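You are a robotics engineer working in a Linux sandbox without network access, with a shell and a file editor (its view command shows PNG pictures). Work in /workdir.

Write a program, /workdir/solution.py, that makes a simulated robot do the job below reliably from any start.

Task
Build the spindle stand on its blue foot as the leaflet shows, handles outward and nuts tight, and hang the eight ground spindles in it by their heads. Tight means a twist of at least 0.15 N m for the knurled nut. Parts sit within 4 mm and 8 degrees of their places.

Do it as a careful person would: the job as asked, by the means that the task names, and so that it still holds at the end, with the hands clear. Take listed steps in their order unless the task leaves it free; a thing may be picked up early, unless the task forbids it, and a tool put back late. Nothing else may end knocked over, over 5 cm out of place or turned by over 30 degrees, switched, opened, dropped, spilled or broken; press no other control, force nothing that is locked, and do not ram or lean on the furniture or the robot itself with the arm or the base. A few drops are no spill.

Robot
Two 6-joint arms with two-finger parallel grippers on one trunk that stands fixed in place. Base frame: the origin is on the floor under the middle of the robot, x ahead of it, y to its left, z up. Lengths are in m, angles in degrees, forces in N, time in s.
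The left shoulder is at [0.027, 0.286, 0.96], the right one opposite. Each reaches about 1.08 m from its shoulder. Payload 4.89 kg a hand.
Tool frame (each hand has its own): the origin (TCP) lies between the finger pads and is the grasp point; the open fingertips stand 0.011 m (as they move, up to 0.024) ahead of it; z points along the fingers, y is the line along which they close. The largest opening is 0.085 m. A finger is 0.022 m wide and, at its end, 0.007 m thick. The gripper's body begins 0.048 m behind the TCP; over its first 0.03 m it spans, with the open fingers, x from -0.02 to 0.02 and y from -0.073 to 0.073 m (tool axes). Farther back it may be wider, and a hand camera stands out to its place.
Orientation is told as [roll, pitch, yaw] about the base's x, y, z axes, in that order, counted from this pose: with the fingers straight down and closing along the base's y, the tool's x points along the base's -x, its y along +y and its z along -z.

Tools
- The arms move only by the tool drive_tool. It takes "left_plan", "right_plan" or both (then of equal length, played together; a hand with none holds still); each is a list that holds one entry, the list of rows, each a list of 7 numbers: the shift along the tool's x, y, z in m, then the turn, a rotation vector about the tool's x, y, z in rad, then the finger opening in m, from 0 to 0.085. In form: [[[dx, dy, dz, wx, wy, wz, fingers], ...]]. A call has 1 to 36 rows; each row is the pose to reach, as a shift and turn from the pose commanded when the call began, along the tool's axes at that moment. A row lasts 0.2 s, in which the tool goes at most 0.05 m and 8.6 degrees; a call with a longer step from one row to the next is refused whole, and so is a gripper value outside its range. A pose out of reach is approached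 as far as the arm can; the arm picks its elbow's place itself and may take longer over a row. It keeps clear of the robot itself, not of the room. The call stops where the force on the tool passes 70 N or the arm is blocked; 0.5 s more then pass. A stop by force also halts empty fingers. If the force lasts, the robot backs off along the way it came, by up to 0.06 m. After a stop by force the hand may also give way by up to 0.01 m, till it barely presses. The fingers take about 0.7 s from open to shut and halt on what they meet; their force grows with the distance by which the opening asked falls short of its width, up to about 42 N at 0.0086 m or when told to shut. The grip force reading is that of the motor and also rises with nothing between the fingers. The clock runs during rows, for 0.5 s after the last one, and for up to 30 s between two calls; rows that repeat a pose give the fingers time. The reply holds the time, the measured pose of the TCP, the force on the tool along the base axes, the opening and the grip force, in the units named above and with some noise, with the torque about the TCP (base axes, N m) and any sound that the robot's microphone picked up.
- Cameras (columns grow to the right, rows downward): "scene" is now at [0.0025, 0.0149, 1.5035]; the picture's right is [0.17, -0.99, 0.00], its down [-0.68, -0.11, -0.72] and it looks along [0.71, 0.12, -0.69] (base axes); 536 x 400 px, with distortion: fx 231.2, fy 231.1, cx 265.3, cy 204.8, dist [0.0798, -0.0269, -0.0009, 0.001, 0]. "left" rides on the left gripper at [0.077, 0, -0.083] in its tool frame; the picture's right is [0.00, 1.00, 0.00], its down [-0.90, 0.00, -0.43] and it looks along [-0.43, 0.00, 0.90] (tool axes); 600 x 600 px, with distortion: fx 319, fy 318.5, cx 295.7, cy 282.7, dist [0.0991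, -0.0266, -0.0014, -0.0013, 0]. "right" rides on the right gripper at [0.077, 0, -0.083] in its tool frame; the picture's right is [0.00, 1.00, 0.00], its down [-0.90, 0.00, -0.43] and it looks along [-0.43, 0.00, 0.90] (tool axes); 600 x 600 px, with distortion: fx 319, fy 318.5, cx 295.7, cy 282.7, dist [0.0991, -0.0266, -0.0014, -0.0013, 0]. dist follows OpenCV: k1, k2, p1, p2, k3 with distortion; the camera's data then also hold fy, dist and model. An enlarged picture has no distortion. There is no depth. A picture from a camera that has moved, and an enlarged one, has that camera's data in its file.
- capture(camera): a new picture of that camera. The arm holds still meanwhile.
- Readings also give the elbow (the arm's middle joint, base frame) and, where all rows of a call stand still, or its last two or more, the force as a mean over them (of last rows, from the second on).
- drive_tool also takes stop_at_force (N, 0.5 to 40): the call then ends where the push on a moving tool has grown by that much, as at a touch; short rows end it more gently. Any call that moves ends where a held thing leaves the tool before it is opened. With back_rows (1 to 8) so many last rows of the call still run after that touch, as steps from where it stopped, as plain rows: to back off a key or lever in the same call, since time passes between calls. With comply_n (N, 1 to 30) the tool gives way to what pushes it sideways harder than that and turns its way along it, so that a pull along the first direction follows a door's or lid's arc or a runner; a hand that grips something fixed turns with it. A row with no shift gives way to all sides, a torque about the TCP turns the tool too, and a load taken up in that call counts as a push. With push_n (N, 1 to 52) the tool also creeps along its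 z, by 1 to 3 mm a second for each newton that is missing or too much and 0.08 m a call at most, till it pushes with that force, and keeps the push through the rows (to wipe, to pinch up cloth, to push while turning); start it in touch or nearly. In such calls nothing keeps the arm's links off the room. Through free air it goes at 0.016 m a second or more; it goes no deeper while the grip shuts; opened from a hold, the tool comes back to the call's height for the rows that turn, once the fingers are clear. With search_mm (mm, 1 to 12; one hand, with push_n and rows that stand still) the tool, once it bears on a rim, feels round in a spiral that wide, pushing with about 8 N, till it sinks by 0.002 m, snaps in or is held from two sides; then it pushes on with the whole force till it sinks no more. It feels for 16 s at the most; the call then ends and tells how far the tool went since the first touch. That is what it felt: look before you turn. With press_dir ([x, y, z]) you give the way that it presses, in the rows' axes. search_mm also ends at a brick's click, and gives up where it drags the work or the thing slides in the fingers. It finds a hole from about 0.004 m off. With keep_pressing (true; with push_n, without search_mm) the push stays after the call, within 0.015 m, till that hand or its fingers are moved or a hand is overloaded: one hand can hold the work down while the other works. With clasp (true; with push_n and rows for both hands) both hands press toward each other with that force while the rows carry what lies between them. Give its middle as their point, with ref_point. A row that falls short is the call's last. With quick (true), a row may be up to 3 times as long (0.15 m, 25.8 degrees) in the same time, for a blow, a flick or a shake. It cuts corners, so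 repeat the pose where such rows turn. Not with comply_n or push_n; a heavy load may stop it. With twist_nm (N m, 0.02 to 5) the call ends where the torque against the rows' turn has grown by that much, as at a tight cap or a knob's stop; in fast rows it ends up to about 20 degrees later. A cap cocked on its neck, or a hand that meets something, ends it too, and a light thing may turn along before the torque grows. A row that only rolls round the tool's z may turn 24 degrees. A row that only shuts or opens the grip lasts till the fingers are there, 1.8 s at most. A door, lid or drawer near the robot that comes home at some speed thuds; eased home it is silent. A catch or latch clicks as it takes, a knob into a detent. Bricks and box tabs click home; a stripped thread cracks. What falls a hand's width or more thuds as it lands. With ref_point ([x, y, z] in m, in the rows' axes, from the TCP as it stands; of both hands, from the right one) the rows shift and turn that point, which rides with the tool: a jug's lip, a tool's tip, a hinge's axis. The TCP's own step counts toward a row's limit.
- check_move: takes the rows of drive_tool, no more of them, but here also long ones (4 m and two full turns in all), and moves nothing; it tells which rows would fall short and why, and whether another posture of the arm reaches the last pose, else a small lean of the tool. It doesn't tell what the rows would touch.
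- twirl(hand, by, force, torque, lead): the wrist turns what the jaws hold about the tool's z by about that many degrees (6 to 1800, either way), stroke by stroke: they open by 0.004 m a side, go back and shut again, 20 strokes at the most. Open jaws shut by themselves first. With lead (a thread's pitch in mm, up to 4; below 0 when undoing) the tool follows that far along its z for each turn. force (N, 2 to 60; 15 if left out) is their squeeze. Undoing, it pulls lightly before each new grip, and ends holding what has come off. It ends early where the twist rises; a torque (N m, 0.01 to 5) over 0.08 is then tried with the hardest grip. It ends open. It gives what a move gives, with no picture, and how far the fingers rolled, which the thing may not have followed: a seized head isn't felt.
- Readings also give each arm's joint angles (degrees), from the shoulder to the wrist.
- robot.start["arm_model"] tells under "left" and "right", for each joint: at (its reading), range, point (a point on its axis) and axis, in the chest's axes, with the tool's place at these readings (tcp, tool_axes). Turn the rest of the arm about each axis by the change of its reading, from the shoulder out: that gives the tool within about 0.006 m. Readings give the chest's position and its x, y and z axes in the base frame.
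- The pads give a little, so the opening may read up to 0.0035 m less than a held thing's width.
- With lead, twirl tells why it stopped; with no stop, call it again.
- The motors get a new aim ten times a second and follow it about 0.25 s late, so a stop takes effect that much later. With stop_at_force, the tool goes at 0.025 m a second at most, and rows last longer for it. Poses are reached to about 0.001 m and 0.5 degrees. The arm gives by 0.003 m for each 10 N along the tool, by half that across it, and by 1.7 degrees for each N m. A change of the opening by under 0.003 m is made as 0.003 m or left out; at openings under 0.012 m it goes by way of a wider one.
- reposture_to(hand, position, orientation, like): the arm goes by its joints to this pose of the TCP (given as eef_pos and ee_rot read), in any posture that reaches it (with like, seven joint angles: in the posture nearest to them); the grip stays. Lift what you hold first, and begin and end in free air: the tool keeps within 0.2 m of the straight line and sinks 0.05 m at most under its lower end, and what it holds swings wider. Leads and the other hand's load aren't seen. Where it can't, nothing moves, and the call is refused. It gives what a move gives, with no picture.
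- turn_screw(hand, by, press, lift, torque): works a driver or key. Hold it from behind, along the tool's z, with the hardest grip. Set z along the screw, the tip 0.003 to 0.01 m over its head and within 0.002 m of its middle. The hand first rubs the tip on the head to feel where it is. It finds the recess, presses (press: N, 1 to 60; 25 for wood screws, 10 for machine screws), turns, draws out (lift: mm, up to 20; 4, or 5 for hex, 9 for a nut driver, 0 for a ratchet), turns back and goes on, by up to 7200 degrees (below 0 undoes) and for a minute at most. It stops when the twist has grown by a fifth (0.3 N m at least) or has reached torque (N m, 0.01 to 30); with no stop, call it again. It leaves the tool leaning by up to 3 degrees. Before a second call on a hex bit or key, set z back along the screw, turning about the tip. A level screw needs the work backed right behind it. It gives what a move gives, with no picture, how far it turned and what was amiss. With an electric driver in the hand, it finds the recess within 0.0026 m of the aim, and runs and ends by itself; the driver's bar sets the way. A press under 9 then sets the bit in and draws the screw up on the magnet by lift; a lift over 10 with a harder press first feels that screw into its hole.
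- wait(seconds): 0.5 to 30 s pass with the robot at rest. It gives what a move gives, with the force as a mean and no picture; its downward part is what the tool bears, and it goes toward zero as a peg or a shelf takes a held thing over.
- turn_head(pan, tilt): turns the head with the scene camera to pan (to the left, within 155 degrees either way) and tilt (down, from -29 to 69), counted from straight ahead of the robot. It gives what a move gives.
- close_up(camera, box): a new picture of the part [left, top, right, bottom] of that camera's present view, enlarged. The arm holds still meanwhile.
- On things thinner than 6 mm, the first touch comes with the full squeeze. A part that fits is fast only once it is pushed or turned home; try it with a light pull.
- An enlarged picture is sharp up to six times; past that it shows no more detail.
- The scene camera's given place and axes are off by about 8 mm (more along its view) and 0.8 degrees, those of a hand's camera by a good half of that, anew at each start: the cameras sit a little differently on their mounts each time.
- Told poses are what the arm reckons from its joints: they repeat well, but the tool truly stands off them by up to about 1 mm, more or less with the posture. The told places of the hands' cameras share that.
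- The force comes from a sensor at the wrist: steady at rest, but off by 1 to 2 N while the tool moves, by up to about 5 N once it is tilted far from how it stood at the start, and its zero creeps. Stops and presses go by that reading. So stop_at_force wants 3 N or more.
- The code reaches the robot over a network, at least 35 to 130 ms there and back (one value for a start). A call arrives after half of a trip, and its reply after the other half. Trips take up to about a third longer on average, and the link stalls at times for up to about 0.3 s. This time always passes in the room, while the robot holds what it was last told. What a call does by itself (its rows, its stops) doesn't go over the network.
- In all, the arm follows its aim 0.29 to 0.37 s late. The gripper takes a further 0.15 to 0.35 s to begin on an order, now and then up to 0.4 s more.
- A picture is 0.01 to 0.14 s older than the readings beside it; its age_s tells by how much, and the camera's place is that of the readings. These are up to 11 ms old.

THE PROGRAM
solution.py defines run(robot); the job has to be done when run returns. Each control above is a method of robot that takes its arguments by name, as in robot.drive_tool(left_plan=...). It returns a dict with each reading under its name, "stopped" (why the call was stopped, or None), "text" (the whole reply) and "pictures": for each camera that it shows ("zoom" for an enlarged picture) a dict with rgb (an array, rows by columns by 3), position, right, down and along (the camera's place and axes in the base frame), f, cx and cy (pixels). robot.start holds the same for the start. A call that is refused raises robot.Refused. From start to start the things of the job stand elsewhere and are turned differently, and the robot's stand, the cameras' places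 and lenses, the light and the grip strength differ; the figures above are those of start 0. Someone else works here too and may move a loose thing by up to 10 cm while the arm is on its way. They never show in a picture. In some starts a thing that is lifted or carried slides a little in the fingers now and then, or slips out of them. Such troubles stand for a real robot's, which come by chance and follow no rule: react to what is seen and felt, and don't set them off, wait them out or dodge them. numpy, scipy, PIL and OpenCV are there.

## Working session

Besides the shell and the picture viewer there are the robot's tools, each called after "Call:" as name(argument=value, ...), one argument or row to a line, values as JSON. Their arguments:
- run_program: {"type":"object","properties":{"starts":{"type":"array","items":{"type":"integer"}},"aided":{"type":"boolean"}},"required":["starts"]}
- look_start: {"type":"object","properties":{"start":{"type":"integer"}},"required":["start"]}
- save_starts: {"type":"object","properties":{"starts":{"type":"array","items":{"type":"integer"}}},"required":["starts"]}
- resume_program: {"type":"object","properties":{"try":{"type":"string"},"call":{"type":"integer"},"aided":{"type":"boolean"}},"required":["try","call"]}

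Start 0 reads:
clock: 0.0
left_eef_pos: [0.5355, 0.1652, 1.0592]
left_ee_rot: [-0.1, 0.0, 0.0]
left_force: [0.0, 0.0, 0.0]
left_wrist_torque: [0.0, 0.0, 0.0]
left_width: 0.0851
left_gripper_force: 0.0
left_joint angles: [13.8, 5.3, 0.0, 96.8, 102.1, 89.9, 13.7]
left_elbow: [0.0961, 0.4041, 1.383]
right_eef_pos: [0.5262, -0.2837, 1.0018]
right_ee_rot: [0.0, 0.0, 0.0]
right_force: [0.0, 0.0, 0.0]
right_wrist_torque: [0.0, 0.0, 0.0]
right_width: 0.0851
right_gripper_force: 0.1
right_joint angles: [0.3, 0.2, 0.0, 110.9, 111.1, 90.0, 0.3]
right_elbow: [0.061, -0.4131, 1.385]
chest position: [0.0, -0.0001, 0.96]
chest axes: [[1.0, 0.0, 0.0], [0.0, 1.0, 0.0], [0.0, 0.0, 1.0]]
head pan, tilt: [9.5, 43.8]
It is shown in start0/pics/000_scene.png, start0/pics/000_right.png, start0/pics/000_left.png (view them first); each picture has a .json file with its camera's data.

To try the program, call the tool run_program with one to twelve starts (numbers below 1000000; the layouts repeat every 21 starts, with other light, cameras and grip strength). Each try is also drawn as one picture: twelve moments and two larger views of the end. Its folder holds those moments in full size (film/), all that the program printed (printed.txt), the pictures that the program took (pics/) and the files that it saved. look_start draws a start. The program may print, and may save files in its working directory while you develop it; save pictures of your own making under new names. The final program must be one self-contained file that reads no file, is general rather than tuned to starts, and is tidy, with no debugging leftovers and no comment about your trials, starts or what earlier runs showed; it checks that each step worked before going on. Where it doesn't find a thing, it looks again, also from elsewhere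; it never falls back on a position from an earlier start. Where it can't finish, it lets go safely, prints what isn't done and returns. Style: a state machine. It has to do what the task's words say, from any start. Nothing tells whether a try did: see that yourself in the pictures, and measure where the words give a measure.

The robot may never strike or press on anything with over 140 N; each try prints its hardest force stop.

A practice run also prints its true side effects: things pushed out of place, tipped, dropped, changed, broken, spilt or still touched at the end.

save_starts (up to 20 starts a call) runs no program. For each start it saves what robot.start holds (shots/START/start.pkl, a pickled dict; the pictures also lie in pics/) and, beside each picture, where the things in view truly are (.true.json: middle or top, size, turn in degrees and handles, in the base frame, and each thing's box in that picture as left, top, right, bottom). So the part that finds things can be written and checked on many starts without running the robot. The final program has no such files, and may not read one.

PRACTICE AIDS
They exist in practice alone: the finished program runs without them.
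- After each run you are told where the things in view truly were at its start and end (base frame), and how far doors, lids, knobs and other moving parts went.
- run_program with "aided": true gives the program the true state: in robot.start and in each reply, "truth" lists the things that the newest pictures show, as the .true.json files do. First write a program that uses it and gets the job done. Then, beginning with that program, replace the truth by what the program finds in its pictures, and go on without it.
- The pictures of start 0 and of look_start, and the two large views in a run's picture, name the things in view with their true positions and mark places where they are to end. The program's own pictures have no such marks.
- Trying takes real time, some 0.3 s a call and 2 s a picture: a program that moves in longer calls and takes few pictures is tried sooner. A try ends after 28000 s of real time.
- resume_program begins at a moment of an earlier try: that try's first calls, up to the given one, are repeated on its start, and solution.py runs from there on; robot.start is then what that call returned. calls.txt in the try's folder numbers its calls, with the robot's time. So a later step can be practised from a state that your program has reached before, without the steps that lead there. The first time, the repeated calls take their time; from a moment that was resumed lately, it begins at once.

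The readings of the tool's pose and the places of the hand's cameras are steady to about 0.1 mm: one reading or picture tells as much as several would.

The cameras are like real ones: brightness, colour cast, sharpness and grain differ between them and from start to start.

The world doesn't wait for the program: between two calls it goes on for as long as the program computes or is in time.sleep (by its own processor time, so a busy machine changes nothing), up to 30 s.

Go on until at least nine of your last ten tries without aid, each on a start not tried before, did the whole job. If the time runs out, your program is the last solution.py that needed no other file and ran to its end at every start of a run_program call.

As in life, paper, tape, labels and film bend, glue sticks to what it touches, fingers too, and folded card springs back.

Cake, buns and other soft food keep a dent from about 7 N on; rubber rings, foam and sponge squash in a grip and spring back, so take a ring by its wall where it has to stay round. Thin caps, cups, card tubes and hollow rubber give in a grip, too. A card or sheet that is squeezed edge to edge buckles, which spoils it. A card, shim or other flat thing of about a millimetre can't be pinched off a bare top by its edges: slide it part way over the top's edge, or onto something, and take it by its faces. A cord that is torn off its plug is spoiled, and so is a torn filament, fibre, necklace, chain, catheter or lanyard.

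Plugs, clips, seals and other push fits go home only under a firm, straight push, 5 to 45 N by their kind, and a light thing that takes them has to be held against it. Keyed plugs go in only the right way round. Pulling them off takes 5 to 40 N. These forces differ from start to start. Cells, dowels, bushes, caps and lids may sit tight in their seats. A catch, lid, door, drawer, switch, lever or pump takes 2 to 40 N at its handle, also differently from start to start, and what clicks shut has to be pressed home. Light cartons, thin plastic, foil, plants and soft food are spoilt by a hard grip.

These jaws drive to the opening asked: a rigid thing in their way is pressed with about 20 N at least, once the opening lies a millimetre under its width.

```bash
cd /workdir; ls -laR . | head -50; cat start0/pics/*.json; nproc; free -g; python3 -c "import cv2,scipy,numpy;print(cv2.__version__,scipy.__version__,numpy.__version__)"; pip list 2>/dev/null
```

```text
.:
total 16
drwxr-xr-x  4 agent agent 4096 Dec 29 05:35 .
drwxr-xr-x 22 root  root  4096 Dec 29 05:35 ..
drwxr-xr-x  2 agent agent 4096 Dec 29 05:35 pics
drwxr-xr-x  3 agent agent 4096 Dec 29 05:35 start0

./pics:
total 8
drwxr-xr-x 2 agent agent 4096 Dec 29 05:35 .
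drwxr-xr-x 4 agent agent 4096 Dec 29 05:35 ..

./start0:
total 12
drwxr-xr-x 3 agent agent 4096 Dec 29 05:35 .
drwxr-xr-x 4 agent agent 4096 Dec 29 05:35 ..
drwxr-xr-x 2 agent agent 4096 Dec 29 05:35 pics

./start0/pics:
total 1076
drwxr-xr-x 2 agent agent   4096 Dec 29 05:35 .
drwxr-xr-x 3 agent agent   4096 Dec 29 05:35 ..
-rw-r--r-- 1 agent agent    277 Jan  1  1970 000_left.json
-rw-r--r-- 1 agent agent 396524 Jan  1  1970 000_left.png
-rw-r--r-- 1 agent agent    273 Jan  1  1970 000_right.json
-rw-r--r-- 1 agent agent 407707 Jan  1  1970 000_right.png
-rw-r--r-- 1 agent agent    274 Jan  1  1970 000_scene.json
-rw-r--r-- 1 agent agent 270926 Jan  1  1970 000_scene.png
{"position": [0.4598, 0.1638, 1.1414], "right": [-0.0004, 1.0, -0.0017], "down": [0.9027, 0.0011, 0.4304], "along": [0.4304, -0.0014, -0.9027], "f": 319.0, "cx": 295.7, "cy": 282.7, "fy": 318.5, "dist": [0.0991, -0.0266, -0.0014, -0.0013, 0], "model": "radial", "age_s": 0.034}{"position": [0.4504, -0.2833, 1.084], "right": [-0.0009, 1.0, 0.0002], "down": [0.903, 0.0008, 0.4297], "along": [0.4297, 0.0006, -0.903], "f": 319.0, "cx": 295.7, "cy": 282.7, "fy": 318.5, "dist": [0.0991, -0.0266, -0.0014, -0.0013, 0], "model": "radial", "age_s": 0.037}{"position": [0.0025, 0.0149, 1.5035], "right": [0.1657, -0.9862, 0.0], "down": [-0.6824, -0.1147, -0.7219], "along": [0.712, 0.1196, -0.692], "f": 231.2, "cx": 265.3, "cy": 204.8, "fy": 231.1, "dist": [0.0798, -0.0269, -0.0009, 0.001, 0], "model": "radial", "age_s": 0.023}2
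               total        used        free      shared  buff/cache   available
Mem:               3           0           3           0           0           3
Swap:              0           0           0
4.12.0 1.16.1 2.3.5
```

View /workdir/start0/pics/000_scene.png

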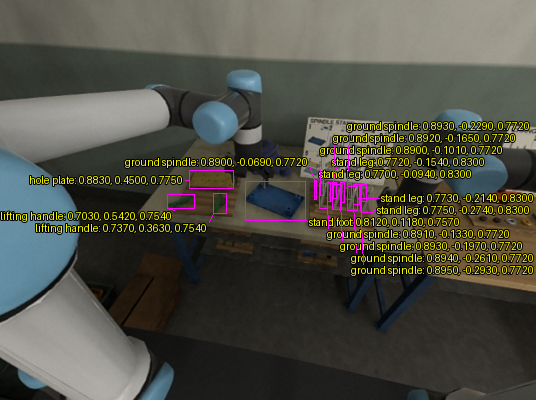

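View /workdir/start0/pics/000_left.png

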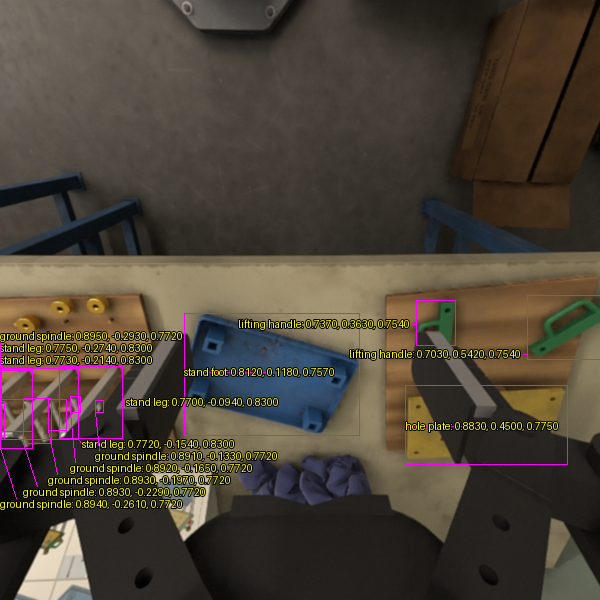

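View /workdir/start0/pics/000_right.png

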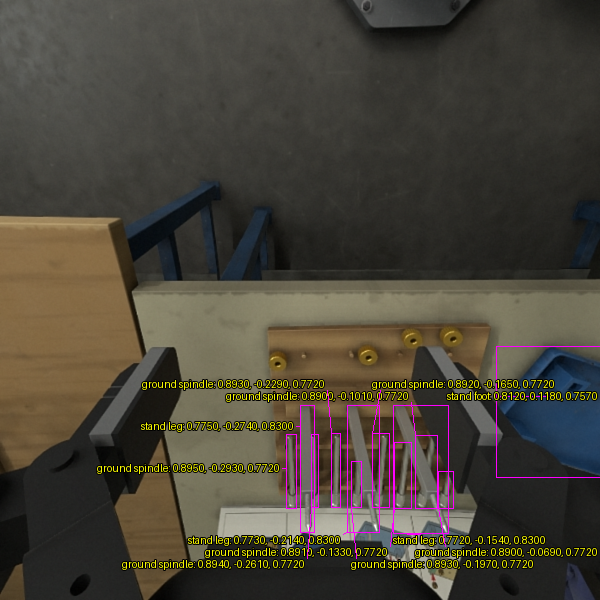

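Call:
save_starts(
  starts=[0,1,2,3,4,5,6,7,8,9,10,11,12,13,14,15,16,17,18,19],
)

```text
shots/0: start.pkl, pics/000_scene.true.json, pics/000_right.true.json, pics/000_left.true.json
shots/1: start.pkl, pics/000_scene.true.json, pics/000_right.true.json, pics/000_left.true.json
shots/2: start.pkl, pics/000_scene.true.json, pics/000_right.true.json, pics/000_left.true.json
shots/3: start.pkl, pics/000_scene.true.json, pics/000_right.true.json, pics/000_left.true.json
shots/4: start.pkl, pics/000_scene.true.json, pics/000_right.true.json, pics/000_left.true.json
shots/5: start.pkl, pics/000_scene.true.json, pics/000_right.true.json, pics/000_left.true.json
shots/6: start.pkl, pics/000_scene.true.json, pics/000_right.true.json, pics/000_left.true.json
shots/7: start.pkl, pics/000_scene.true.json, pics/000_right.true.json, pics/000_left.true.json
shots/8: start.pkl, pics/000_scene.true.json, pics/000_right.true.json, pics/000_left.true.json
shots/9: start.pkl, pics/000_scene.true.json, pics/000_right.true.json, pics/000_left.true.json
shots/10: start.pkl, pics/000_scene.true.json, pics/000_right.true.json, pics/000_left.true.json
shots/11: start.pkl, pics/000_scene.true.json, pics/000_right.true.json, pics/000_left.true.json
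shots/12: start.pkl, pics/000_scene.true.json, pics/000_right.true.json, pics/000_left.true.json
shots/13: start.pkl, pics/000_scene.true.json, pics/000_right.true.json, pics/000_left.true.json
shots/14: start.pkl, pics/000_scene.true.json, pics/000_right.true.json, pics/000_left.true.json
shots/15: start.pkl, pics/000_scene.true.json, pics/000_right.true.json, pics/000_left.true.json
shots/16: start.pkl, pics/000_scene.true.json, pics/000_right.true.json, pics/000_left.true.json
shots/17: start.pkl, pics/000_scene.true.json, pics/000_right.true.json, pics/000_left.true.json
shots/18: start.pkl, pics/000_scene.true.json, pics/000_right.true.json, pics/000_left.true.json
shots/19: start.pkl, pics/000_scene.true.json, pics/000_right.true.json, pics/000_left.true.json
```

Call:
look_start(
  start=1,
)

```text
clock: 0.0
left_eef_pos: [0.5417, 0.1445, 1.0468]
left_ee_rot: [0.0, -0.1, 0.0]
left_force: [0.0, 0.0, 0.0]
left_wrist_torque: [0.0, 0.0, 0.0]
left_width: 0.0853
left_gripper_force: 0.1
left_joint angles: [15.8, 7.8, 0.0, 95.9, 103.8, 90.0, 15.8]
left_elbow: [0.1129, 0.3981, 1.3811]
right_eef_pos: [0.5874, -0.2532, 1.0045]
right_ee_rot: [0.0, 0.1, 0.0]
right_force: [0.0, 0.0, 0.0]
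right_wrist_torque: [0.0, 0.0, 0.0]
right_width: 0.0853
right_gripper_force: 0.2
right_joint angles: [3.5, 9.2, 0.0, 100.6, 109.7, 90.0, 3.5]
right_elbow: [0.1281, -0.4089, 1.3789]
chest position: [-0.0001, -0.0001, 0.9601]
chest axes: [[1.0, 0.0, 0.0], [0.0, 1.0, 0.0], [0.0, 0.0, 1.0]]
head pan, tilt: [10.6, 46.5]
pictures: runs/002_start1/pics/000_scene.png, runs/002_start1/pics/000_right.png, runs/002_start1/pics/000_left.png
```

```bash
cd /workdir; ls -R shots/0 runs; for f in shots/0/pics/*.true.json; do echo $f; cat $f; echo; done; python3 -c "
import pickle
s=pickle.load(open('shots/0/start.pkl','rb'))
for k,v in s.items():
    if k!='pictures': print(k,v)
    else:
        for c,p in v.items(): print(c,{a:(b if a!='rgb' else b.shape) for a,b in p.items()})
"
```

```text
runs:
002_start1

runs/002_start1:
pics

runs/002_start1/pics:
000_left.json
000_left.png
000_right.json
000_right.png
000_scene.json
000_scene.png

shots/0:
pics
start.pkl

shots/0/pics:
000_left.json
000_left.png
000_left.true.json
000_right.json
000_right.png
000_right.true.json
000_scene.json
000_scene.png
000_scene.true.json
shots/0/pics/000_left.true.json
{"time_s": 0.0, "things": [{"name": "stand foot", "centre": [0.812, 0.118, 0.757], "size": [0.25, 0.16, 0.034], "yaw": -110.0, "tilt": 0, "foot_top_z": [0.74, 0.774], "box": [184, 313, 359, 435]}, {"name": "hole plate", "centre": [0.883, 0.45, 0.775], "size": [0.216, 0.128, 0.006], "yaw": -84.0, "tilt": 0, "foot_top_z": [0.772, 0.778], "box": [405, 385, 567, 464]}, {"name": "lifting handle", "centre": [0.703, 0.542, 0.754], "size": [0.05, 0.124, 0.011], "yaw": -136.0, "tilt": 0, "foot_top_z": [0.749, 0.76], "box": [527, 295, 616, 359]}, {"name": "lifting handle", "centre": [0.737, 0.363, 0.754], "size": [0.05, 0.124, 0.011], "yaw": -84.0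, "tilt": 0, "foot_top_z": [0.749, 0.76], "box": [416, 300, 455, 345]}, {"name": "stand leg", "centre": [0.77, -0.094, 0.83], "size": [0.012, 0.012, 0.16], "yaw": -89.0, "tilt": 0, "foot_top_z": [0.75, 0.91], "box": [59, 366, 122, 438]}, {"name": "stand leg", "centre": [0.772, -0.154, 0.83], "size": [0.012, 0.012, 0.16], "yaw": -89.0, "tilt": 0, "foot_top_z": [0.75, 0.91], "box": [1, 368, 78, 439]}, {"name": "stand leg", "centre": [0.773, -0.214, 0.83], "size": [0.012, 0.012, 0.16], "yaw": -89.0, "tilt": 0, "foot_top_z": [0.75, 0.91], "box": [-28, 370, 32, 431]}, {"name": "stand leg", "centre": [0.775, -0.274, 0.83], "size": [0.012, 0.012, 0.16], "yaw": -89.0, "tilt": 0, "foot_top_z": [0.75, 0.91], "box": [-27, 372, -14, 389]}, {"name": "ground spindle", "centre": [0.89, -0.069, 0.772], "size": [0.012, 0.012, 0.14], "yaw": -89.0, "tilt": 90, "foot_top_z": [0.766, 0.778]}, {"name": "ground spindle", "centre": [0.89, -0.101, 0.772], "size": [0.012, 0.012, 0.14], "yaw": -89.0, "tilt": 90, "foot_top_z": [0.766, 0.778]}, {"name": "ground spindle", "centre": [0.891, -0.133, 0.772], "size": [0.012, 0.012, 0.14], "yaw": -89.0, "tilt": 90, "foot_top_z": [0.766, 0.778], "box": [95, 400, 103, 412]}, {"name": "ground spindle", "centre": [0.892, -0.165, 0.772], "size": [0.012, 0.012, 0.14], "yaw": -89.0, "tilt": 90, "foot_top_z": [0.766, 0.778], "box": [70, 396, 80, 412]}, {"name": "ground spindle", "centre": [0.893, -0.197, 0.772], "size": [0.012, 0.012, 0.14], "yaw": -89.0, "tilt": 90, "foot_top_z": [0.766, 0.778], "box": [48, 399, 66, 430]}, {"name": "ground spindle", "centre": [0.893, -0.229, 0.772], "size": [0.012, 0.012, 0.14], "yaw": -89.0, "tilt": 90, "foot_top_z": [0.766, 0.778], "box": [23, 398, 51, 443]}, {"name": "ground spindle", "centre": [0.894, -0.261, 0.772], "size":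 [0.012, 0.012, 0.14], "yaw": -89.0, "tilt": 90, "foot_top_z": [0.766, 0.778], "box": [0, 399, 32, 448]}, {"name": "ground spindle", "centre": [0.895, -0.293, 0.772], "size": [0.012, 0.012, 0.14], "yaw": -89.0, "tilt": 90, "foot_top_z": [0.766, 0.778], "box": [-25, 401, 4, 439]}]}
shots/0/pics/000_right.true.json
{"time_s": 0.0, "things": [{"name": "stand foot", "centre": [0.812, 0.118, 0.757], "size": [0.25, 0.16, 0.034], "yaw": -110.0, "tilt": 0, "foot_top_z": [0.74, 0.774], "box": [496, 346, 619, 477]}, {"name": "hole plate", "centre": [0.883, 0.45, 0.775], "size": [0.216, 0.128, 0.006], "yaw": -84.0, "tilt": 0, "foot_top_z": [0.772, 0.778]}, {"name": "lifting handle", "centre": [0.703, 0.542, 0.754], "size": [0.05, 0.124, 0.011], "yaw": -136.0, "tilt": 0, "foot_top_z": [0.749, 0.76]}, {"name": "lifting handle", "centre": [0.737, 0.363, 0.754], "size": [0.05, 0.124, 0.011], "yaw": -84.0, "tilt": 0, "foot_top_z": [0.749, 0.76]}, {"name": "stand leg", "centre": [0.77, -0.094, 0.83], "size": [0.012, 0.012, 0.16], "yaw": -89.0, "tilt": 0, "foot_top_z": [0.75, 0.91]}, {"name": "stand leg", "centre": [0.772, -0.154, 0.83], "size": [0.012, 0.012, 0.16], "yaw": -89.0, "tilt": 0, "foot_top_z": [0.75, 0.91], "box": [393, 405, 448, 533]}, {"name": "stand leg", "centre": [0.773, -0.214, 0.83], "size": [0.012, 0.012, 0.16], "yaw": -89.0, "tilt": 0, "foot_top_z": [0.75, 0.91], "box": [347, 405, 379, 532]}, {"name": "stand leg", "centre": [0.775, -0.274, 0.83], "size": [0.012, 0.012, 0.16], "yaw": -89.0, "tilt": 0, "foot_top_z": [0.75, 0.91], "box": [300, 405, 314, 532]}, {"name": "ground spindle", "centre": [0.89, -0.069, 0.772], "size": [0.012, 0.012, 0.14], "yaw": -89.0, "tilt": 90, "foot_top_z": [0.766, 0.778], "box": [438, 471, 453, 508]}, {"name": "ground spindle", "centre": [0.89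, -0.101, 0.772], "size": [0.012, 0.012, 0.14], "yaw": -89.0, "tilt": 90, "foot_top_z": [0.766, 0.778], "box": [415, 435, 437, 508]}, {"name": "ground spindle", "centre": [0.891, -0.133, 0.772], "size": [0.012, 0.012, 0.14], "yaw": -89.0, "tilt": 90, "foot_top_z": [0.766, 0.778], "box": [394, 442, 411, 508]}, {"name": "ground spindle", "centre": [0.892, -0.165, 0.772], "size": [0.012, 0.012, 0.14], "yaw": -89.0, "tilt": 90, "foot_top_z": [0.766, 0.778], "box": [372, 433, 389, 507]}, {"name": "ground spindle", "centre": [0.893, -0.197, 0.772], "size": [0.012, 0.012, 0.14], "yaw": -89.0, "tilt": 90, "foot_top_z": [0.766, 0.778], "box": [351, 461, 361, 507]}, {"name": "ground spindle", "centre": [0.893, -0.229, 0.772], "size": [0.012, 0.012, 0.14], "yaw": -89.0, "tilt": 90, "foot_top_z": [0.766, 0.778], "box": [331, 433, 340, 507]}, {"name": "ground spindle", "centre": [0.894, -0.261, 0.772], "size": [0.012, 0.012, 0.14], "yaw": -89.0, "tilt": 90, "foot_top_z": [0.766, 0.778], "box": [311, 434, 318, 507]}, {"name": "ground spindle", "centre": [0.895, -0.293, 0.772], "size": [0.012, 0.012, 0.14], "yaw": -89.0, "tilt": 90, "foot_top_z": [0.766, 0.778], "box": [286, 434, 296, 508]}]}
shots/0/pics/000_scene.true.json
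{"time_s": 0.0, "things": [{"name": "stand foot", "centre": [0.812, 0.118, 0.757], "size": [0.25, 0.16, 0.034], "yaw": -110.0, "tilt": 0, "foot_top_z": [0.74, 0.774], "box": [245, 181, 305, 220]}, {"name": "hole plate", "centre": [0.883, 0.45, 0.775], "size": [0.216, 0.128, 0.006], "yaw": -84.0, "tilt": 0, "foot_top_z": [0.772, 0.778], "box": [189, 170, 233, 188]}, {"name": "lifting handle", "centre": [0.703, 0.542, 0.754], "size": [0.05, 0.124, 0.011], "yaw": -136.0, "tilt": 0, "foot_top_z": [0.749, 0.76], "box": [167, 194, 194, 208]}, {"name": "lifting handle", "centre": [0.737, 0.363, 0.754], "size": [0.05, 0.124, 0.011], "yaw": -84.0, "tilt": 0, "foot_top_z": [0.749, 0.76], "box": [213, 193, 226, 213]}, {"name": "stand leg", "centre": [0.77, -0.094, 0.83], "size": [0.012, 0.012, 0.16], "yaw": -89.0, "tilt": 0, "foot_top_z": [0.75, 0.91], "box": [319, 183, 327, 208]}, {"name": "stand leg", "centre": [0.772, -0.154, 0.83], "size": [0.012, 0.012, 0.16], "yaw": -89.0, "tilt": 0, "foot_top_z": [0.75, 0.91], "box": [332, 184, 341, 209]}, {"name": "stand leg", "centre": [0.773, -0.214, 0.83], "size": [0.012, 0.012, 0.16], "yaw": -89.0, "tilt": 0, "foot_top_z": [0.75, 0.91], "box": [347, 186, 357, 210]}, {"name": "stand leg", "centre": [0.775, -0.274, 0.83], "size": [0.012, 0.012, 0.16], "yaw": -89.0, "tilt": 0, "foot_top_z": [0.75, 0.91], "box": [361, 187, 373, 212]}, {"name": "ground spindle", "centre": [0.89, -0.069, 0.772], "size": [0.012, 0.012, 0.14], "yaw": -89.0, "tilt": 90, "foot_top_z": [0.766, 0.778], "box": [314, 180, 316, 199]}, {"name": "ground spindle", "centre": [0.89, -0.101, 0.772], "size": [0.012, 0.012, 0.14], "yaw": -89.0, "tilt": 90, "foot_top_z": [0.766, 0.778], "box": [320, 181, 323, 195]}, {"name": "ground spindle", "centre": [0.891, -0.133, 0.772],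 "size": [0.012, 0.012, 0.14], "yaw": -89.0, "tilt": 90, "foot_top_z": [0.766, 0.778], "box": [327, 182, 330, 201]}, {"name": "ground spindle", "centre": [0.892, -0.165, 0.772], "size": [0.012, 0.012, 0.14], "yaw": -89.0, "tilt": 90, "foot_top_z": [0.766, 0.778], "box": [333, 182, 336, 198]}, {"name": "ground spindle", "centre": [0.893, -0.197, 0.772], "size": [0.012, 0.012, 0.14], "yaw": -89.0, "tilt": 90, "foot_top_z": [0.766, 0.778], "box": [340, 182, 344, 202]}, {"name": "ground spindle", "centre": [0.893, -0.229, 0.772], "size": [0.012, 0.012, 0.14], "yaw": -89.0, "tilt": 90, "foot_top_z": [0.766, 0.778], "box": [347, 183, 351, 199]}, {"name": "ground spindle", "centre": [0.894, -0.261, 0.772], "size": [0.012, 0.012, 0.14], "yaw": -89.0, "tilt": 90, "foot_top_z": [0.766, 0.778], "box": [353, 184, 359, 204]}, {"name": "ground spindle", "centre": [0.895, -0.293, 0.772], "size": [0.012, 0.012, 0.14], "yaw": -89.0, "tilt": 90, "foot_top_z": [0.766, 0.778], "box": [360, 184, 366, 201]}]}
stopped None
text clock: 0.0
left_eef_pos: [0.5355, 0.1652, 1.0592]
left_ee_rot: [-0.1, 0.0, 0.0]
left_force: [0.0, 0.0, 0.0]
left_wrist_torque: [0.0, 0.0, 0.0]
left_width: 0.0851
left_gripper_force: 0.0
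left_joint angles: [13.8, 5.3, 0.0, 96.8, 102.1, 89.9, 13.7]
left_elbow: [0.0961, 0.4041, 1.383]
right_eef_pos: [0.5262, -0.2837, 1.0018]
right_ee_rot: [0.0, 0.0, 0.0]
right_force: [0.0, 0.0, 0.0]
right_wrist_torque: [0.0, 0.0, 0.0]
right_width: 0.0851
right_gripper_force: 0.1
right_joint angles: [0.3, 0.2, 0.0, 110.9, 111.1, 90.0, 0.3]
right_elbow: [0.061, -0.4131, 1.385]
chest position: [0.0, -0.0001, 0.96]
chest axes: [[1.0, 0.0, 0.0], [0.0, 1.0, 0.0], [0.0, 0.0, 1.0]]
head pan, tilt: [9.5, 43.8]
clock 0.0
left_eef_pos [0.5355, 0.1652, 1.0592]
left_ee_rot [-0.1, 0.0, 0.0]
left_force [0.0, 0.0, 0.0]
left_wrist_torque [0.0, 0.0, 0.0]
left_width 0.0851
left_gripper_force 0.0
left_joint angles [13.8, 5.3, 0.0, 96.8, 102.1, 89.9, 13.7]
left_elbow [0.0961, 0.4041, 1.383]
right_eef_pos [0.5262, -0.2837, 1.0018]
right_ee_rot [0.0, 0.0, 0.0]
right_force [0.0, 0.0, 0.0]
right_wrist_torque [0.0, 0.0, 0.0]
right_width 0.0851
right_gripper_force 0.1
right_joint angles [0.3, 0.2, 0.0, 110.9, 111.1, 90.0, 0.3]
right_elbow [0.061, -0.4131, 1.385]
chest position [0.0, -0.0001, 0.96]
chest axes [[1.0, 0.0, 0.0], [0.0, 1.0, 0.0], [0.0, 0.0, 1.0]]
head pan, tilt [9.5, 43.8]
scene {'position': array([0.0025, 0.0149, 1.5035]), 'right': array([ 0.1657, -0.9862,  0.    ]), 'down': array([-0.6824, -0.1147, -0.7219]), 'along': array([ 0.712 ,  0.1196, -0.692 ]), 'f': 231.2, 'cx': 265.3, 'cy': 204.8, 'fy': 231.1, 'dist': array([ 0.0798, -0.0269, -0.0009,  0.001 ,  0.    ]), 'model': 'radial', 'age_s': 0.023, 'rgb': (400, 536, 3)}
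right {'position': array([ 0.4504, -0.2833,  1.084 ]), 'right': array([-9.e-04,  1.e+00,  2.e-04]), 'down': array([9.030e-01, 8.000e-04, 4.297e-01]), 'along': array([ 4.297e-01,  6.000e-04, -9.030e-01]), 'f': 319.0, 'cx': 295.7, 'cy': 282.7, 'fy': 318.5, 'dist': array([ 0.0991, -0.0266, -0.0014, -0.0013,  0.    ]), 'model': 'radial', 'age_s': 0.037, 'rgb': (600, 600, 3)}
left {'position': array([0.4598, 0.1638, 1.1414]), 'right': array([-4.0e-04,  1.0e+00, -1.7e-03]), 'down': array([0.9027, 0.0011, 0.4304]), 'along': array([ 0.4304, -0.0014, -0.9027]), 'f': 319.0, 'cx': 295.7, 'cy': 282.7, 'fy': 318.5, 'dist': array([ 0.0991, -0.0266, -0.0014, -0.0013,  0.    ]), 'model': 'radial', 'age_s': 0.034, 'rgb': (600, 600, 3)}
arm_model {'left': {'at': [13.78, 5.28, 0.0, 96.78, 102.1, 89.93, 13.75], 'range': [[-170.0, 170.0], [-95.0, 112.0], [0.0, 0.0], [2.0, 164.0], [-66.0, 273.0], [-170.0, 170.0], [-175.0, 175.0]], 'point': [[0.06, 0.42, 0.0], [0.0271, 0.286, 0.0], [0.0271, 0.286, 0.0], [0.0964, 0.4039, 0.4232], [0.4687, 0.3126, 0.3413], [0.4384, 0.1892, 0.3413], [0.5356, 0.1653, 0.2413]], 'axis': [[0.0, 0.0, -1.0], [0.2382, 0.9712, 0.0], [0.0, 0.0, 0.0], [0.2382, 0.9712, 0.0], [-0.2382, -0.9712, 0.0], [0.9712, -0.2382, 0.0006], [-0.0003, 0.0013, 1.0]], 'slides': [False, False, False, False, False, False, False], 'tcp': [0.5356, 0.1651, 0.0993], 'tool_axes': [[-1.0, 0.0005, -0.0003], [0.0005, 1.0, -0.0013], [0.0003, -0.0013, -1.0]]}, 'right': {'at': [0.28, 0.17, 0.0, 110.93, 111.06, 89.97, 0.26], 'range': [[-170.0, 170.0], [-95.0, 112.0], [0.0, 0.0], [2.0, 164.0], [-66.0, 273.0], [-170.0, 170.0], [-175.0, 175.0]], 'point': [[0.06, -0.42, 0.0], [0.0593, -0.282, 0.0], [0.0593, -0.282, 0.0], [0.0613, -0.413, 0.425], [0.427, -0.4112, 0.2839], [0.4263, -0.2842, 0.2839], [0.5263, -0.2837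, 0.1838]], 'axis': [[0.0, 0.0, 1.0], [-0.0049, 1.0, 0.0], [0.0, 0.0, 0.0], [-0.0049, 1.0, 0.0], [0.0049, -1.0, 0.0], [-1.0, -0.0049, 0.0007], [-0.0007, 0.0005, -1.0]], 'slides': [False, False, False, False, False, False, False], 'tcp': [0.5262, -0.2836, 0.0417], 'tool_axes': [[-1.0, -0.0003, 0.0007], [-0.0003, 1.0, 0.0005], [-0.0007, 0.0005, -1.0]]}}
```

View /workdir/runs/002_start1/pics/000_scene.png

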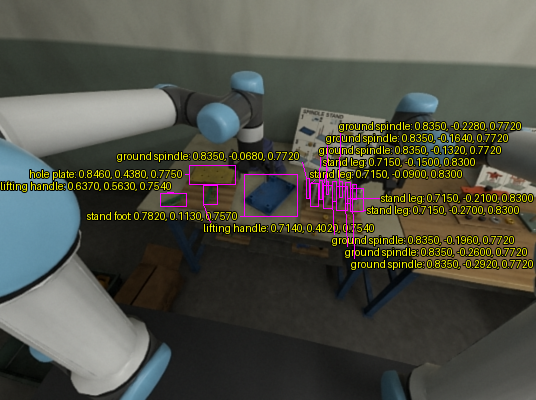

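```bash
cd /workdir; cat > tab.py <<'E'
import json,glob,pickle
import numpy as np, cv2
ims=[];
for s in range(20):
    T={}
    for c in ['scene','left','right']:
        for t in json.load(open(f'shots/{s}/pics/000_{c}.true.json'))['things']:
            T[(t['name'],tuple(t['centre']))]=t
    st=pickle.load(open(f'shots/{s}/start.pkl','rb'))
    print('start',s, st['left_eef_pos'],st['right_eef_pos'],st['head pan, tilt'], st['chest position'])
    for n in sorted(set(k[0] for k in T)):
        L=[t for k,t in T.items() if k[0]==n]
        if len(L)>2: L=[L[0],L[-1]]
        print('   ',n,[(t['centre'],t['yaw'],t['size']) for t in L])
E
python3 tab.py; python3 - <<'E'
import pickle,numpy as np,cv2
for c in ['scene','left','right']:
    ims=[pickle.load(open(f'/workdir/shots/{s}/start.pkl','rb'))['pictures'][c]['rgb'] for s in range(12)]
    m=np.vstack([np.hstack(ims[i*4:i*4+4]) for i in range(3)])
    cv2.imwrite(f'/workdir/pics/all_{c}.png',m[:,:,::-1])
E
```

```text
start 0 [0.5355, 0.1652, 1.0592] [0.5262, -0.2837, 1.0018] [9.5, 43.8] [0.0, -0.0001, 0.96]
    ground spindle [([0.89, -0.069, 0.772], -89.0, [0.012, 0.012, 0.14]), ([0.895, -0.293, 0.772], -89.0, [0.012, 0.012, 0.14])]
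    hole plate [([0.883, 0.45, 0.775], -84.0, [0.216, 0.128, 0.006])]
    lifting handle [([0.703, 0.542, 0.754], -136.0, [0.05, 0.124, 0.011]), ([0.737, 0.363, 0.754], -84.0, [0.05, 0.124, 0.011])]
    stand foot [([0.812, 0.118, 0.757], -110.0, [0.25, 0.16, 0.034])]
    stand leg [([0.77, -0.094, 0.83], -89.0, [0.012, 0.012, 0.16]), ([0.775, -0.274, 0.83], -89.0, [0.012, 0.012, 0.16])]
start 1 [0.5417, 0.1445, 1.0468] [0.5874, -0.2532, 1.0045] [10.6, 46.5] [-0.0001, -0.0001, 0.9601]
    ground spindle [([0.835, -0.068, 0.772], -90.0, [0.012, 0.012, 0.14]), ([0.835, -0.292, 0.772], -90.0, [0.012, 0.012, 0.14])]
    hole plate [([0.846, 0.438, 0.775], -86.0, [0.216, 0.128, 0.006])]
    lifting handle [([0.637, 0.563, 0.754], -140.0, [0.05, 0.124, 0.011]), ([0.714, 0.402, 0.754], -82.0, [0.05, 0.124, 0.011])]
    stand foot [([0.782, 0.113, 0.757], 154.0, [0.25, 0.16, 0.034])]
    stand leg [([0.715, -0.09, 0.83], -90.0, [0.012, 0.012, 0.16]), ([0.715, -0.27, 0.83], -90.0, [0.012, 0.012, 0.16])]
start 2 [0.6454, 0.2937, 1.0349] [0.5294, -0.1844, 1.0871] [11.0, 45.1] [0.0001, -0.0001, 0.9599]
    ground spindle [([0.915, -0.04, 0.772], -93.0, [0.012, 0.012, 0.14]), ([0.905, -0.264, 0.772], -93.0, [0.012, 0.012, 0.14])]
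    hole plate [([0.881, 0.471, 0.775], -90.0, [0.216, 0.128, 0.006])]
    lifting handle [([0.695, 0.621, 0.753], 175.0, [0.05, 0.124, 0.011]), ([0.726, 0.401, 0.754], -90.0, [0.05, 0.124, 0.011])]
    stand foot [([0.805, 0.167, 0.757], 117.0, [0.25, 0.16, 0.034])]
    stand leg [([0.794, -0.057, 0.83], -93.0, [0.012, 0.012, 0.16]), ([0.786, -0.236, 0.83], -93.0, [0.012, 0.012, 0.16])]
start 3 [0.59, 0.3232, 1.0439] [0.5465, -0.272, 1.049] [16.4, 47.7] [0.0001, 0.0, 0.9599]
    ground spindle [([0.835, -0.018, 0.772], -90.0, [0.012, 0.012, 0.14]), ([0.835, -0.242, 0.772], -90.0, [0.012, 0.012, 0.14])]
    hole plate [([0.885, 0.483, 0.775], -92.0, [0.216, 0.128, 0.006])]
    lifting handle [([0.71, 0.598, 0.754], 57.0, [0.05, 0.124, 0.011]), ([0.735, 0.383, 0.754], 123.0, [0.05, 0.124, 0.011])]
    stand foot [([0.75, 0.158, 0.757], 154.0, [0.25, 0.16, 0.034])]
    stand leg [([0.715, -0.04, 0.83], -90.0, [0.012, 0.012, 0.16]), ([0.715, -0.22, 0.83], -90.0, [0.012, 0.012, 0.16])]
start 4 [0.6612, 0.3485, 0.9906] [0.5292, -0.1849, 1.0071] [8.1, 44.8] [-0.0001, -0.0001, 0.9601]
    ground spindle [([0.9, -0.042, 0.772], -98.0, [0.012, 0.012, 0.14]), ([0.868, -0.263, 0.772], -98.0, [0.012, 0.012, 0.14])]
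    hole plate [([0.957, 0.514, 0.775], -89.0, [0.216, 0.128, 0.006])]
    lifting handle [([0.777, 0.53, 0.754], -90.0, [0.05, 0.124, 0.011]), ([0.804, 0.44, 0.754], -89.0, [0.05, 0.124, 0.011])]
    stand foot [([0.828, 0.169, 0.757], 28.0, [0.25, 0.16, 0.034])]
    stand leg [([0.779, -0.046, 0.83], -98.0, [0.012, 0.012, 0.16]), ([0.752, -0.224, 0.83], -98.0, [0.012, 0.012, 0.16])]
start 5 [0.6332, 0.3115, 1.0468] [0.5232, -0.2006, 0.9964] [17.9, 45.8] [-0.0, 0.0, 0.9599]
    ground spindle [([0.885, 0.032, 0.772], -90.0, [0.012, 0.012, 0.14]), ([0.885, -0.192, 0.772], -90.0, [0.012, 0.012, 0.14])]
    hole plate [([0.894, 0.516, 0.775], -94.0, [0.216, 0.128, 0.006])]
    lifting handle [([0.667, 0.63, 0.753], -6.0, [0.05, 0.124, 0.011]), ([0.787, 0.509, 0.754], 177.0, [0.05, 0.124, 0.011])]
    stand foot [([0.824, 0.244, 0.757], 16.0, [0.25, 0.16, 0.034])]
    stand leg [([0.765, 0.01, 0.83], -90.0, [0.012, 0.012, 0.16]), ([0.765, -0.17, 0.83], -90.0, [0.012, 0.012, 0.16])]
start 6 [0.6471, 0.2837, 1.0107] [0.5364, -0.1625, 1.0706] [14.1, 36.0] [-0.0001, -0.0001, 0.9598]
    ground spindle [([0.83, 0.024, 0.772], -92.0, [0.012, 0.012, 0.14]), ([0.824, -0.2, 0.772], -92.0, [0.012, 0.012, 0.14])]
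    hole plate [([0.787, 0.529, 0.775], -88.0, [0.216, 0.128, 0.006])]
    lifting handle [([0.675, 0.611, 0.754], 36.0, [0.05, 0.124, 0.011]), ([0.637, 0.37, 0.752], 7.0, [0.05, 0.124, 0.011])]
    stand foot [([0.696, 0.176, 0.757], 176.0, [0.25, 0.16, 0.034])]
    stand leg [([0.709, 0.005, 0.83], -92.0, [0.012, 0.012, 0.16]), ([0.704, -0.175, 0.83], -92.0, [0.012, 0.012, 0.16])]
start 7 [0.6319, 0.2831, 1.0414] [0.6466, -0.2889, 0.9894] [15.2, 47.7] [0.0, -0.0001, 0.9598]
    ground spindle [([0.875, 0.004, 0.772], -83.0, [0.012, 0.012, 0.14]), ([0.902, -0.218, 0.772], -83.0, [0.012, 0.012, 0.14])]
    hole plate [([0.9, 0.506, 0.775], -95.0, [0.216, 0.128, 0.006])]
    lifting handle [([0.738, 0.618, 0.754], 49.0, [0.05, 0.124, 0.011]), ([0.727, 0.38, 0.754], -16.0, [0.05, 0.124, 0.011])]
    stand foot [([0.878, 0.189, 0.757], -93.0, [0.25, 0.16, 0.034])]
    stand leg [([0.759, -0.032, 0.83], -83.0, [0.012, 0.012, 0.16]), ([0.78, -0.21, 0.83], -83.0, [0.012, 0.012, 0.16])]
start 8 [0.5446, 0.3674, 1.0179] [0.5345, -0.168, 0.9798] [16.6, 46.0] [-0.0001, -0.0001, 0.9599]
    ground spindle [([0.885, 0.032, 0.772], -90.0, [0.012, 0.012, 0.14]), ([0.885, -0.192, 0.772], -90.0, [0.012, 0.012, 0.14])]
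    hole plate [([0.9, 0.572, 0.775], -86.0, [0.216, 0.128, 0.006])]
    lifting handle [([0.716, 0.672, 0.754], 88.0, [0.05, 0.124, 0.011]), ([0.75, 0.491, 0.754], -86.0, [0.05, 0.124, 0.011])]
    stand foot [([0.832, 0.227, 0.757], -160.0, [0.25, 0.16, 0.034])]
    stand leg [([0.765, 0.01, 0.83], -90.0, [0.012, 0.012, 0.16]), ([0.765, -0.17, 0.83], -90.0, [0.012, 0.012, 0.16])]
start 9 [0.5038, 0.2461, 1.0542] [0.5563, -0.2216, 1.0357] [14.1, 45.2] [-0.0001, -0.0001, 0.9597]
    ground spindle [([0.843, -0.04, 0.772], -82.0, [0.012, 0.012, 0.14]), ([0.874, -0.261, 0.772], -82.0, [0.012, 0.012, 0.14])]
    hole plate [([0.85, 0.442, 0.775], -86.0, [0.216, 0.128, 0.006])]
    lifting handle [([0.699, 0.466, 0.754], 76.0, [0.05, 0.124, 0.011]), ([0.7, 0.361, 0.754], -86.0, [0.05, 0.124, 0.011])]
    stand foot [([0.744, 0.143, 0.757], 6.0, [0.25, 0.16, 0.034])]
    stand leg [([0.727, -0.079, 0.83], -82.0, [0.012, 0.012, 0.16]), ([0.752, -0.257, 0.83], -82.0, [0.012, 0.012, 0.16])]
start 10 [0.5752, 0.2863, 1.036] [0.6322, -0.3444, 1.0853] [12.4, 47.2] [-0.0, -0.0002, 0.9601]
    ground spindle [([0.784, -0.077, 0.772], -93.0, [0.012, 0.012, 0.14]), ([0.772, -0.301, 0.772], -93.0, [0.012, 0.012, 0.14])]
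    hole plate [([0.824, 0.461, 0.775], -88.0, [0.216, 0.128, 0.006])]
    lifting handle [([0.614, 0.505, 0.754], 143.0, [0.05, 0.124, 0.011]), ([0.671, 0.351, 0.754], -82.0, [0.05, 0.124, 0.011])]
    stand foot [([0.755, 0.131, 0.757], -87.0, [0.25, 0.16, 0.034])]
    stand leg [([0.663, -0.093, 0.83], -93.0, [0.012, 0.012, 0.16]), ([0.653, -0.273, 0.83], -93.0, [0.012, 0.012, 0.16])]
start 11 [0.6053, 0.4073, 1.0154] [0.6345, -0.1999, 1.01] [12.5, 43.8] [0.0001, -0.0003, 0.9599]
    ground spindle [([0.885, 0.082, 0.772], -90.0, [0.012, 0.012, 0.14]), ([0.885, -0.142, 0.772], -90.0, [0.012, 0.012, 0.14])]
    hole plate [([0.891, 0.575, 0.775], -93.0, [0.216, 0.128, 0.006])]
    lifting handle [([0.728, 0.707, 0.754], 10.0, [0.05, 0.124, 0.011]), ([0.736, 0.557, 0.754], -33.0, [0.05, 0.124, 0.011])]
    stand foot [([0.83, 0.255, 0.757], -22.0, [0.25, 0.16, 0.034])]
    stand leg [([0.765, 0.06, 0.83], -90.0, [0.012, 0.012, 0.16]), ([0.765, -0.12, 0.83], -90.0, [0.012, 0.012, 0.16])]
start 12 [0.5764, 0.1675, 1.0621] [0.5108, -0.2295, 1.0728] [6.0, 39.0] [0.0001, 0.0002, 0.9599]
    ground spindle [([0.766, -0.05, 0.772], -80.0, [0.012, 0.012, 0.14]), ([0.803, -0.271, 0.772], -80.0, [0.012, 0.012, 0.14])]
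    hole plate [([0.804, 0.453, 0.775], -86.0, [0.216, 0.128, 0.006])]
    lifting handle [([0.594, 0.546, 0.754], 14.0, [0.05, 0.124, 0.011]), ([0.658, 0.401, 0.754], 136.0, [0.05, 0.124, 0.011])]
    stand foot [([0.711, 0.136, 0.757], 14.0, [0.25, 0.16, 0.034])]
    stand leg [([0.651, -0.092, 0.83], -80.0, [0.012, 0.012, 0.16]), ([0.681, -0.269, 0.83], -80.0, [0.012, 0.012, 0.16])]
start 13 [0.5643, 0.2262, 1.0461] [0.72, -0.2664, 0.9933] [15.8, 46.9] [-0.0002, 0.0002, 0.9598]
    ground spindle [([0.885, 0.032, 0.772], -90.0, [0.012, 0.012, 0.14]), ([0.885, -0.192, 0.772], -90.0, [0.012, 0.012, 0.14])]
    hole plate [([0.926, 0.584, 0.775], -92.0, [0.216, 0.128, 0.006])]
    lifting handle [([0.694, 0.574, 0.754], 166.0, [0.05, 0.124, 0.011]), ([0.807, 0.477, 0.754], 10.0, [0.05, 0.124, 0.011])]
    stand foot [([0.838, 0.186, 0.757], -176.0, [0.25, 0.16, 0.034])]
    stand leg [([0.765, 0.01, 0.83], -90.0, [0.012, 0.012, 0.16]), ([0.765, -0.17, 0.83], -90.0, [0.012, 0.012, 0.16])]
start 14 [0.6094, 0.3191, 0.9801] [0.6745, -0.2502, 1.0353] [21.0, 48.2] [0.0002, 0.0001, 0.9601]
    ground spindle [([0.829, 0.032, 0.772], -96.0, [0.012, 0.012, 0.14]), ([0.807, -0.19, 0.772], -96.0, [0.012, 0.012, 0.14])]
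    hole plate [([0.9, 0.576, 0.775], -85.0, [0.216, 0.128, 0.006])]
    lifting handle [([0.723, 0.653, 0.754], 51.0, [0.05, 0.124, 0.011]), ([0.811, 0.493, 0.754], 172.0, [0.05, 0.124, 0.011])]
    stand foot [([0.743, 0.229, 0.757], -84.0, [0.25, 0.16, 0.034])]
    stand leg [([0.708, 0.023, 0.83], -96.0, [0.012, 0.012, 0.16]), ([0.69, -0.156, 0.83], -96.0, [0.012, 0.012, 0.16])]
start 15 [0.6095, 0.3891, 0.986] [0.586, -0.1546, 1.053] [23.9, 40.2] [0.0, -0.0001, 0.9599]
    ground spindle [([0.847, 0.065, 0.772], -92.0, [0.012, 0.012, 0.14]), ([0.839, -0.159, 0.772], -92.0, [0.012, 0.012, 0.14])]
    hole plate [([0.886, 0.594, 0.775], -86.0, [0.216, 0.128, 0.006])]
    lifting handle [([0.735, 0.697, 0.754], -59.0, [0.05, 0.124, 0.011]), ([0.719, 0.509, 0.754], 169.0, [0.05, 0.124, 0.011])]
    stand foot [([0.715, 0.264, 0.757], 109.0, [0.25, 0.16, 0.034])]
    stand leg [([0.726, 0.047, 0.83], -92.0, [0.012, 0.012, 0.16]), ([0.72, -0.133, 0.83], -92.0, [0.012, 0.012, 0.16])]
start 16 [0.5084, 0.2363, 1.0828] [0.6236, -0.2829, 1.0601] [7.0, 37.7] [-0.0002, 0.0, 0.96]
    ground spindle [([0.91, -0.028, 0.772], -96.0, [0.012, 0.012, 0.14]), ([0.888, -0.251, 0.772], -96.0, [0.012, 0.012, 0.14])]
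    hole plate [([0.905, 0.515, 0.775], -79.0, [0.216, 0.128, 0.006])]
    lifting handle [([0.751, 0.615, 0.754], 132.0, [0.05, 0.124, 0.011]), ([0.814, 0.407, 0.754], -154.0, [0.05, 0.124, 0.011])]
    stand foot [([0.816, 0.163, 0.757], -87.0, [0.25, 0.16, 0.034])]
    stand leg [([0.788, -0.038, 0.83], -96.0, [0.012, 0.012, 0.16]), ([0.771, -0.217, 0.83], -96.0, [0.012, 0.012, 0.16])]
start 17 [0.5122, 0.228, 1.0741] [0.5171, -0.2174, 1.0846] [10.5, 47.5] [0.0, 0.0001, 0.9599]
    ground spindle [([0.795, -0.072, 0.772], -88.0, [0.012, 0.012, 0.14]), ([0.804, -0.296, 0.772], -88.0, [0.012, 0.012, 0.14])]
    hole plate [([0.803, 0.461, 0.775], -98.0, [0.216, 0.128, 0.006])]
    lifting handle [([0.674, 0.535, 0.754], 171.0, [0.05, 0.124, 0.011]), ([0.654, 0.344, 0.754], 166.0, [0.05, 0.124, 0.011])]
    stand foot [([0.69, 0.083, 0.757], 167.0, [0.25, 0.16, 0.034])]
    stand leg [([0.676, -0.099, 0.83], -88.0, [0.012, 0.012, 0.16]), ([0.683, -0.279, 0.83], -88.0, [0.012, 0.012, 0.16])]
start 18 [0.5244, 0.1987, 1.0653] [0.596, -0.2019, 0.9982] [9.2, 44.3] [-0.0, 0.0001, 0.9601]
    ground spindle [([0.88, -0.05, 0.772], -87.0, [0.012, 0.012, 0.14]), ([0.89, -0.274, 0.772], -87.0, [0.012, 0.012, 0.14])]
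    hole plate [([0.884, 0.431, 0.775], -86.0, [0.216, 0.128, 0.006])]
    lifting handle [([0.76, 0.561, 0.754], 3.0, [0.05, 0.124, 0.011]), ([0.764, 0.416, 0.754], 129.0, [0.05, 0.124, 0.011])]
    stand foot [([0.848, 0.126, 0.757], 87.0, [0.25, 0.16, 0.034])]
    stand leg [([0.761, -0.078, 0.83], -87.0, [0.012, 0.012, 0.16]), ([0.77, -0.258, 0.83], -87.0, [0.012, 0.012, 0.16])]
start 19 [0.57, 0.2479, 0.9858] [0.7023, -0.2939, 1.0326] [7.5, 44.1] [-0.0001, 0.0002, 0.9599]
    ground spindle [([0.913, -0.026, 0.772], -90.0, [0.012, 0.012, 0.14]), ([0.912, -0.25, 0.772], -90.0, [0.012, 0.012, 0.14])]
    hole plate [([0.964, 0.551, 0.775], -86.0, [0.216, 0.128, 0.006])]
    lifting handle [([0.803, 0.599, 0.754], -81.0, [0.05, 0.124, 0.011]), ([0.867, 0.447, 0.754], 5.0, [0.05, 0.124, 0.011])]
    stand foot [([0.83, 0.175, 0.757], 9.0, [0.25, 0.16, 0.034])]
    stand leg [([0.793, -0.048, 0.83], -90.0, [0.012, 0.012, 0.16]), ([0.792, -0.228, 0.83], -90.0, [0.012, 0.012, 0.16])]
```

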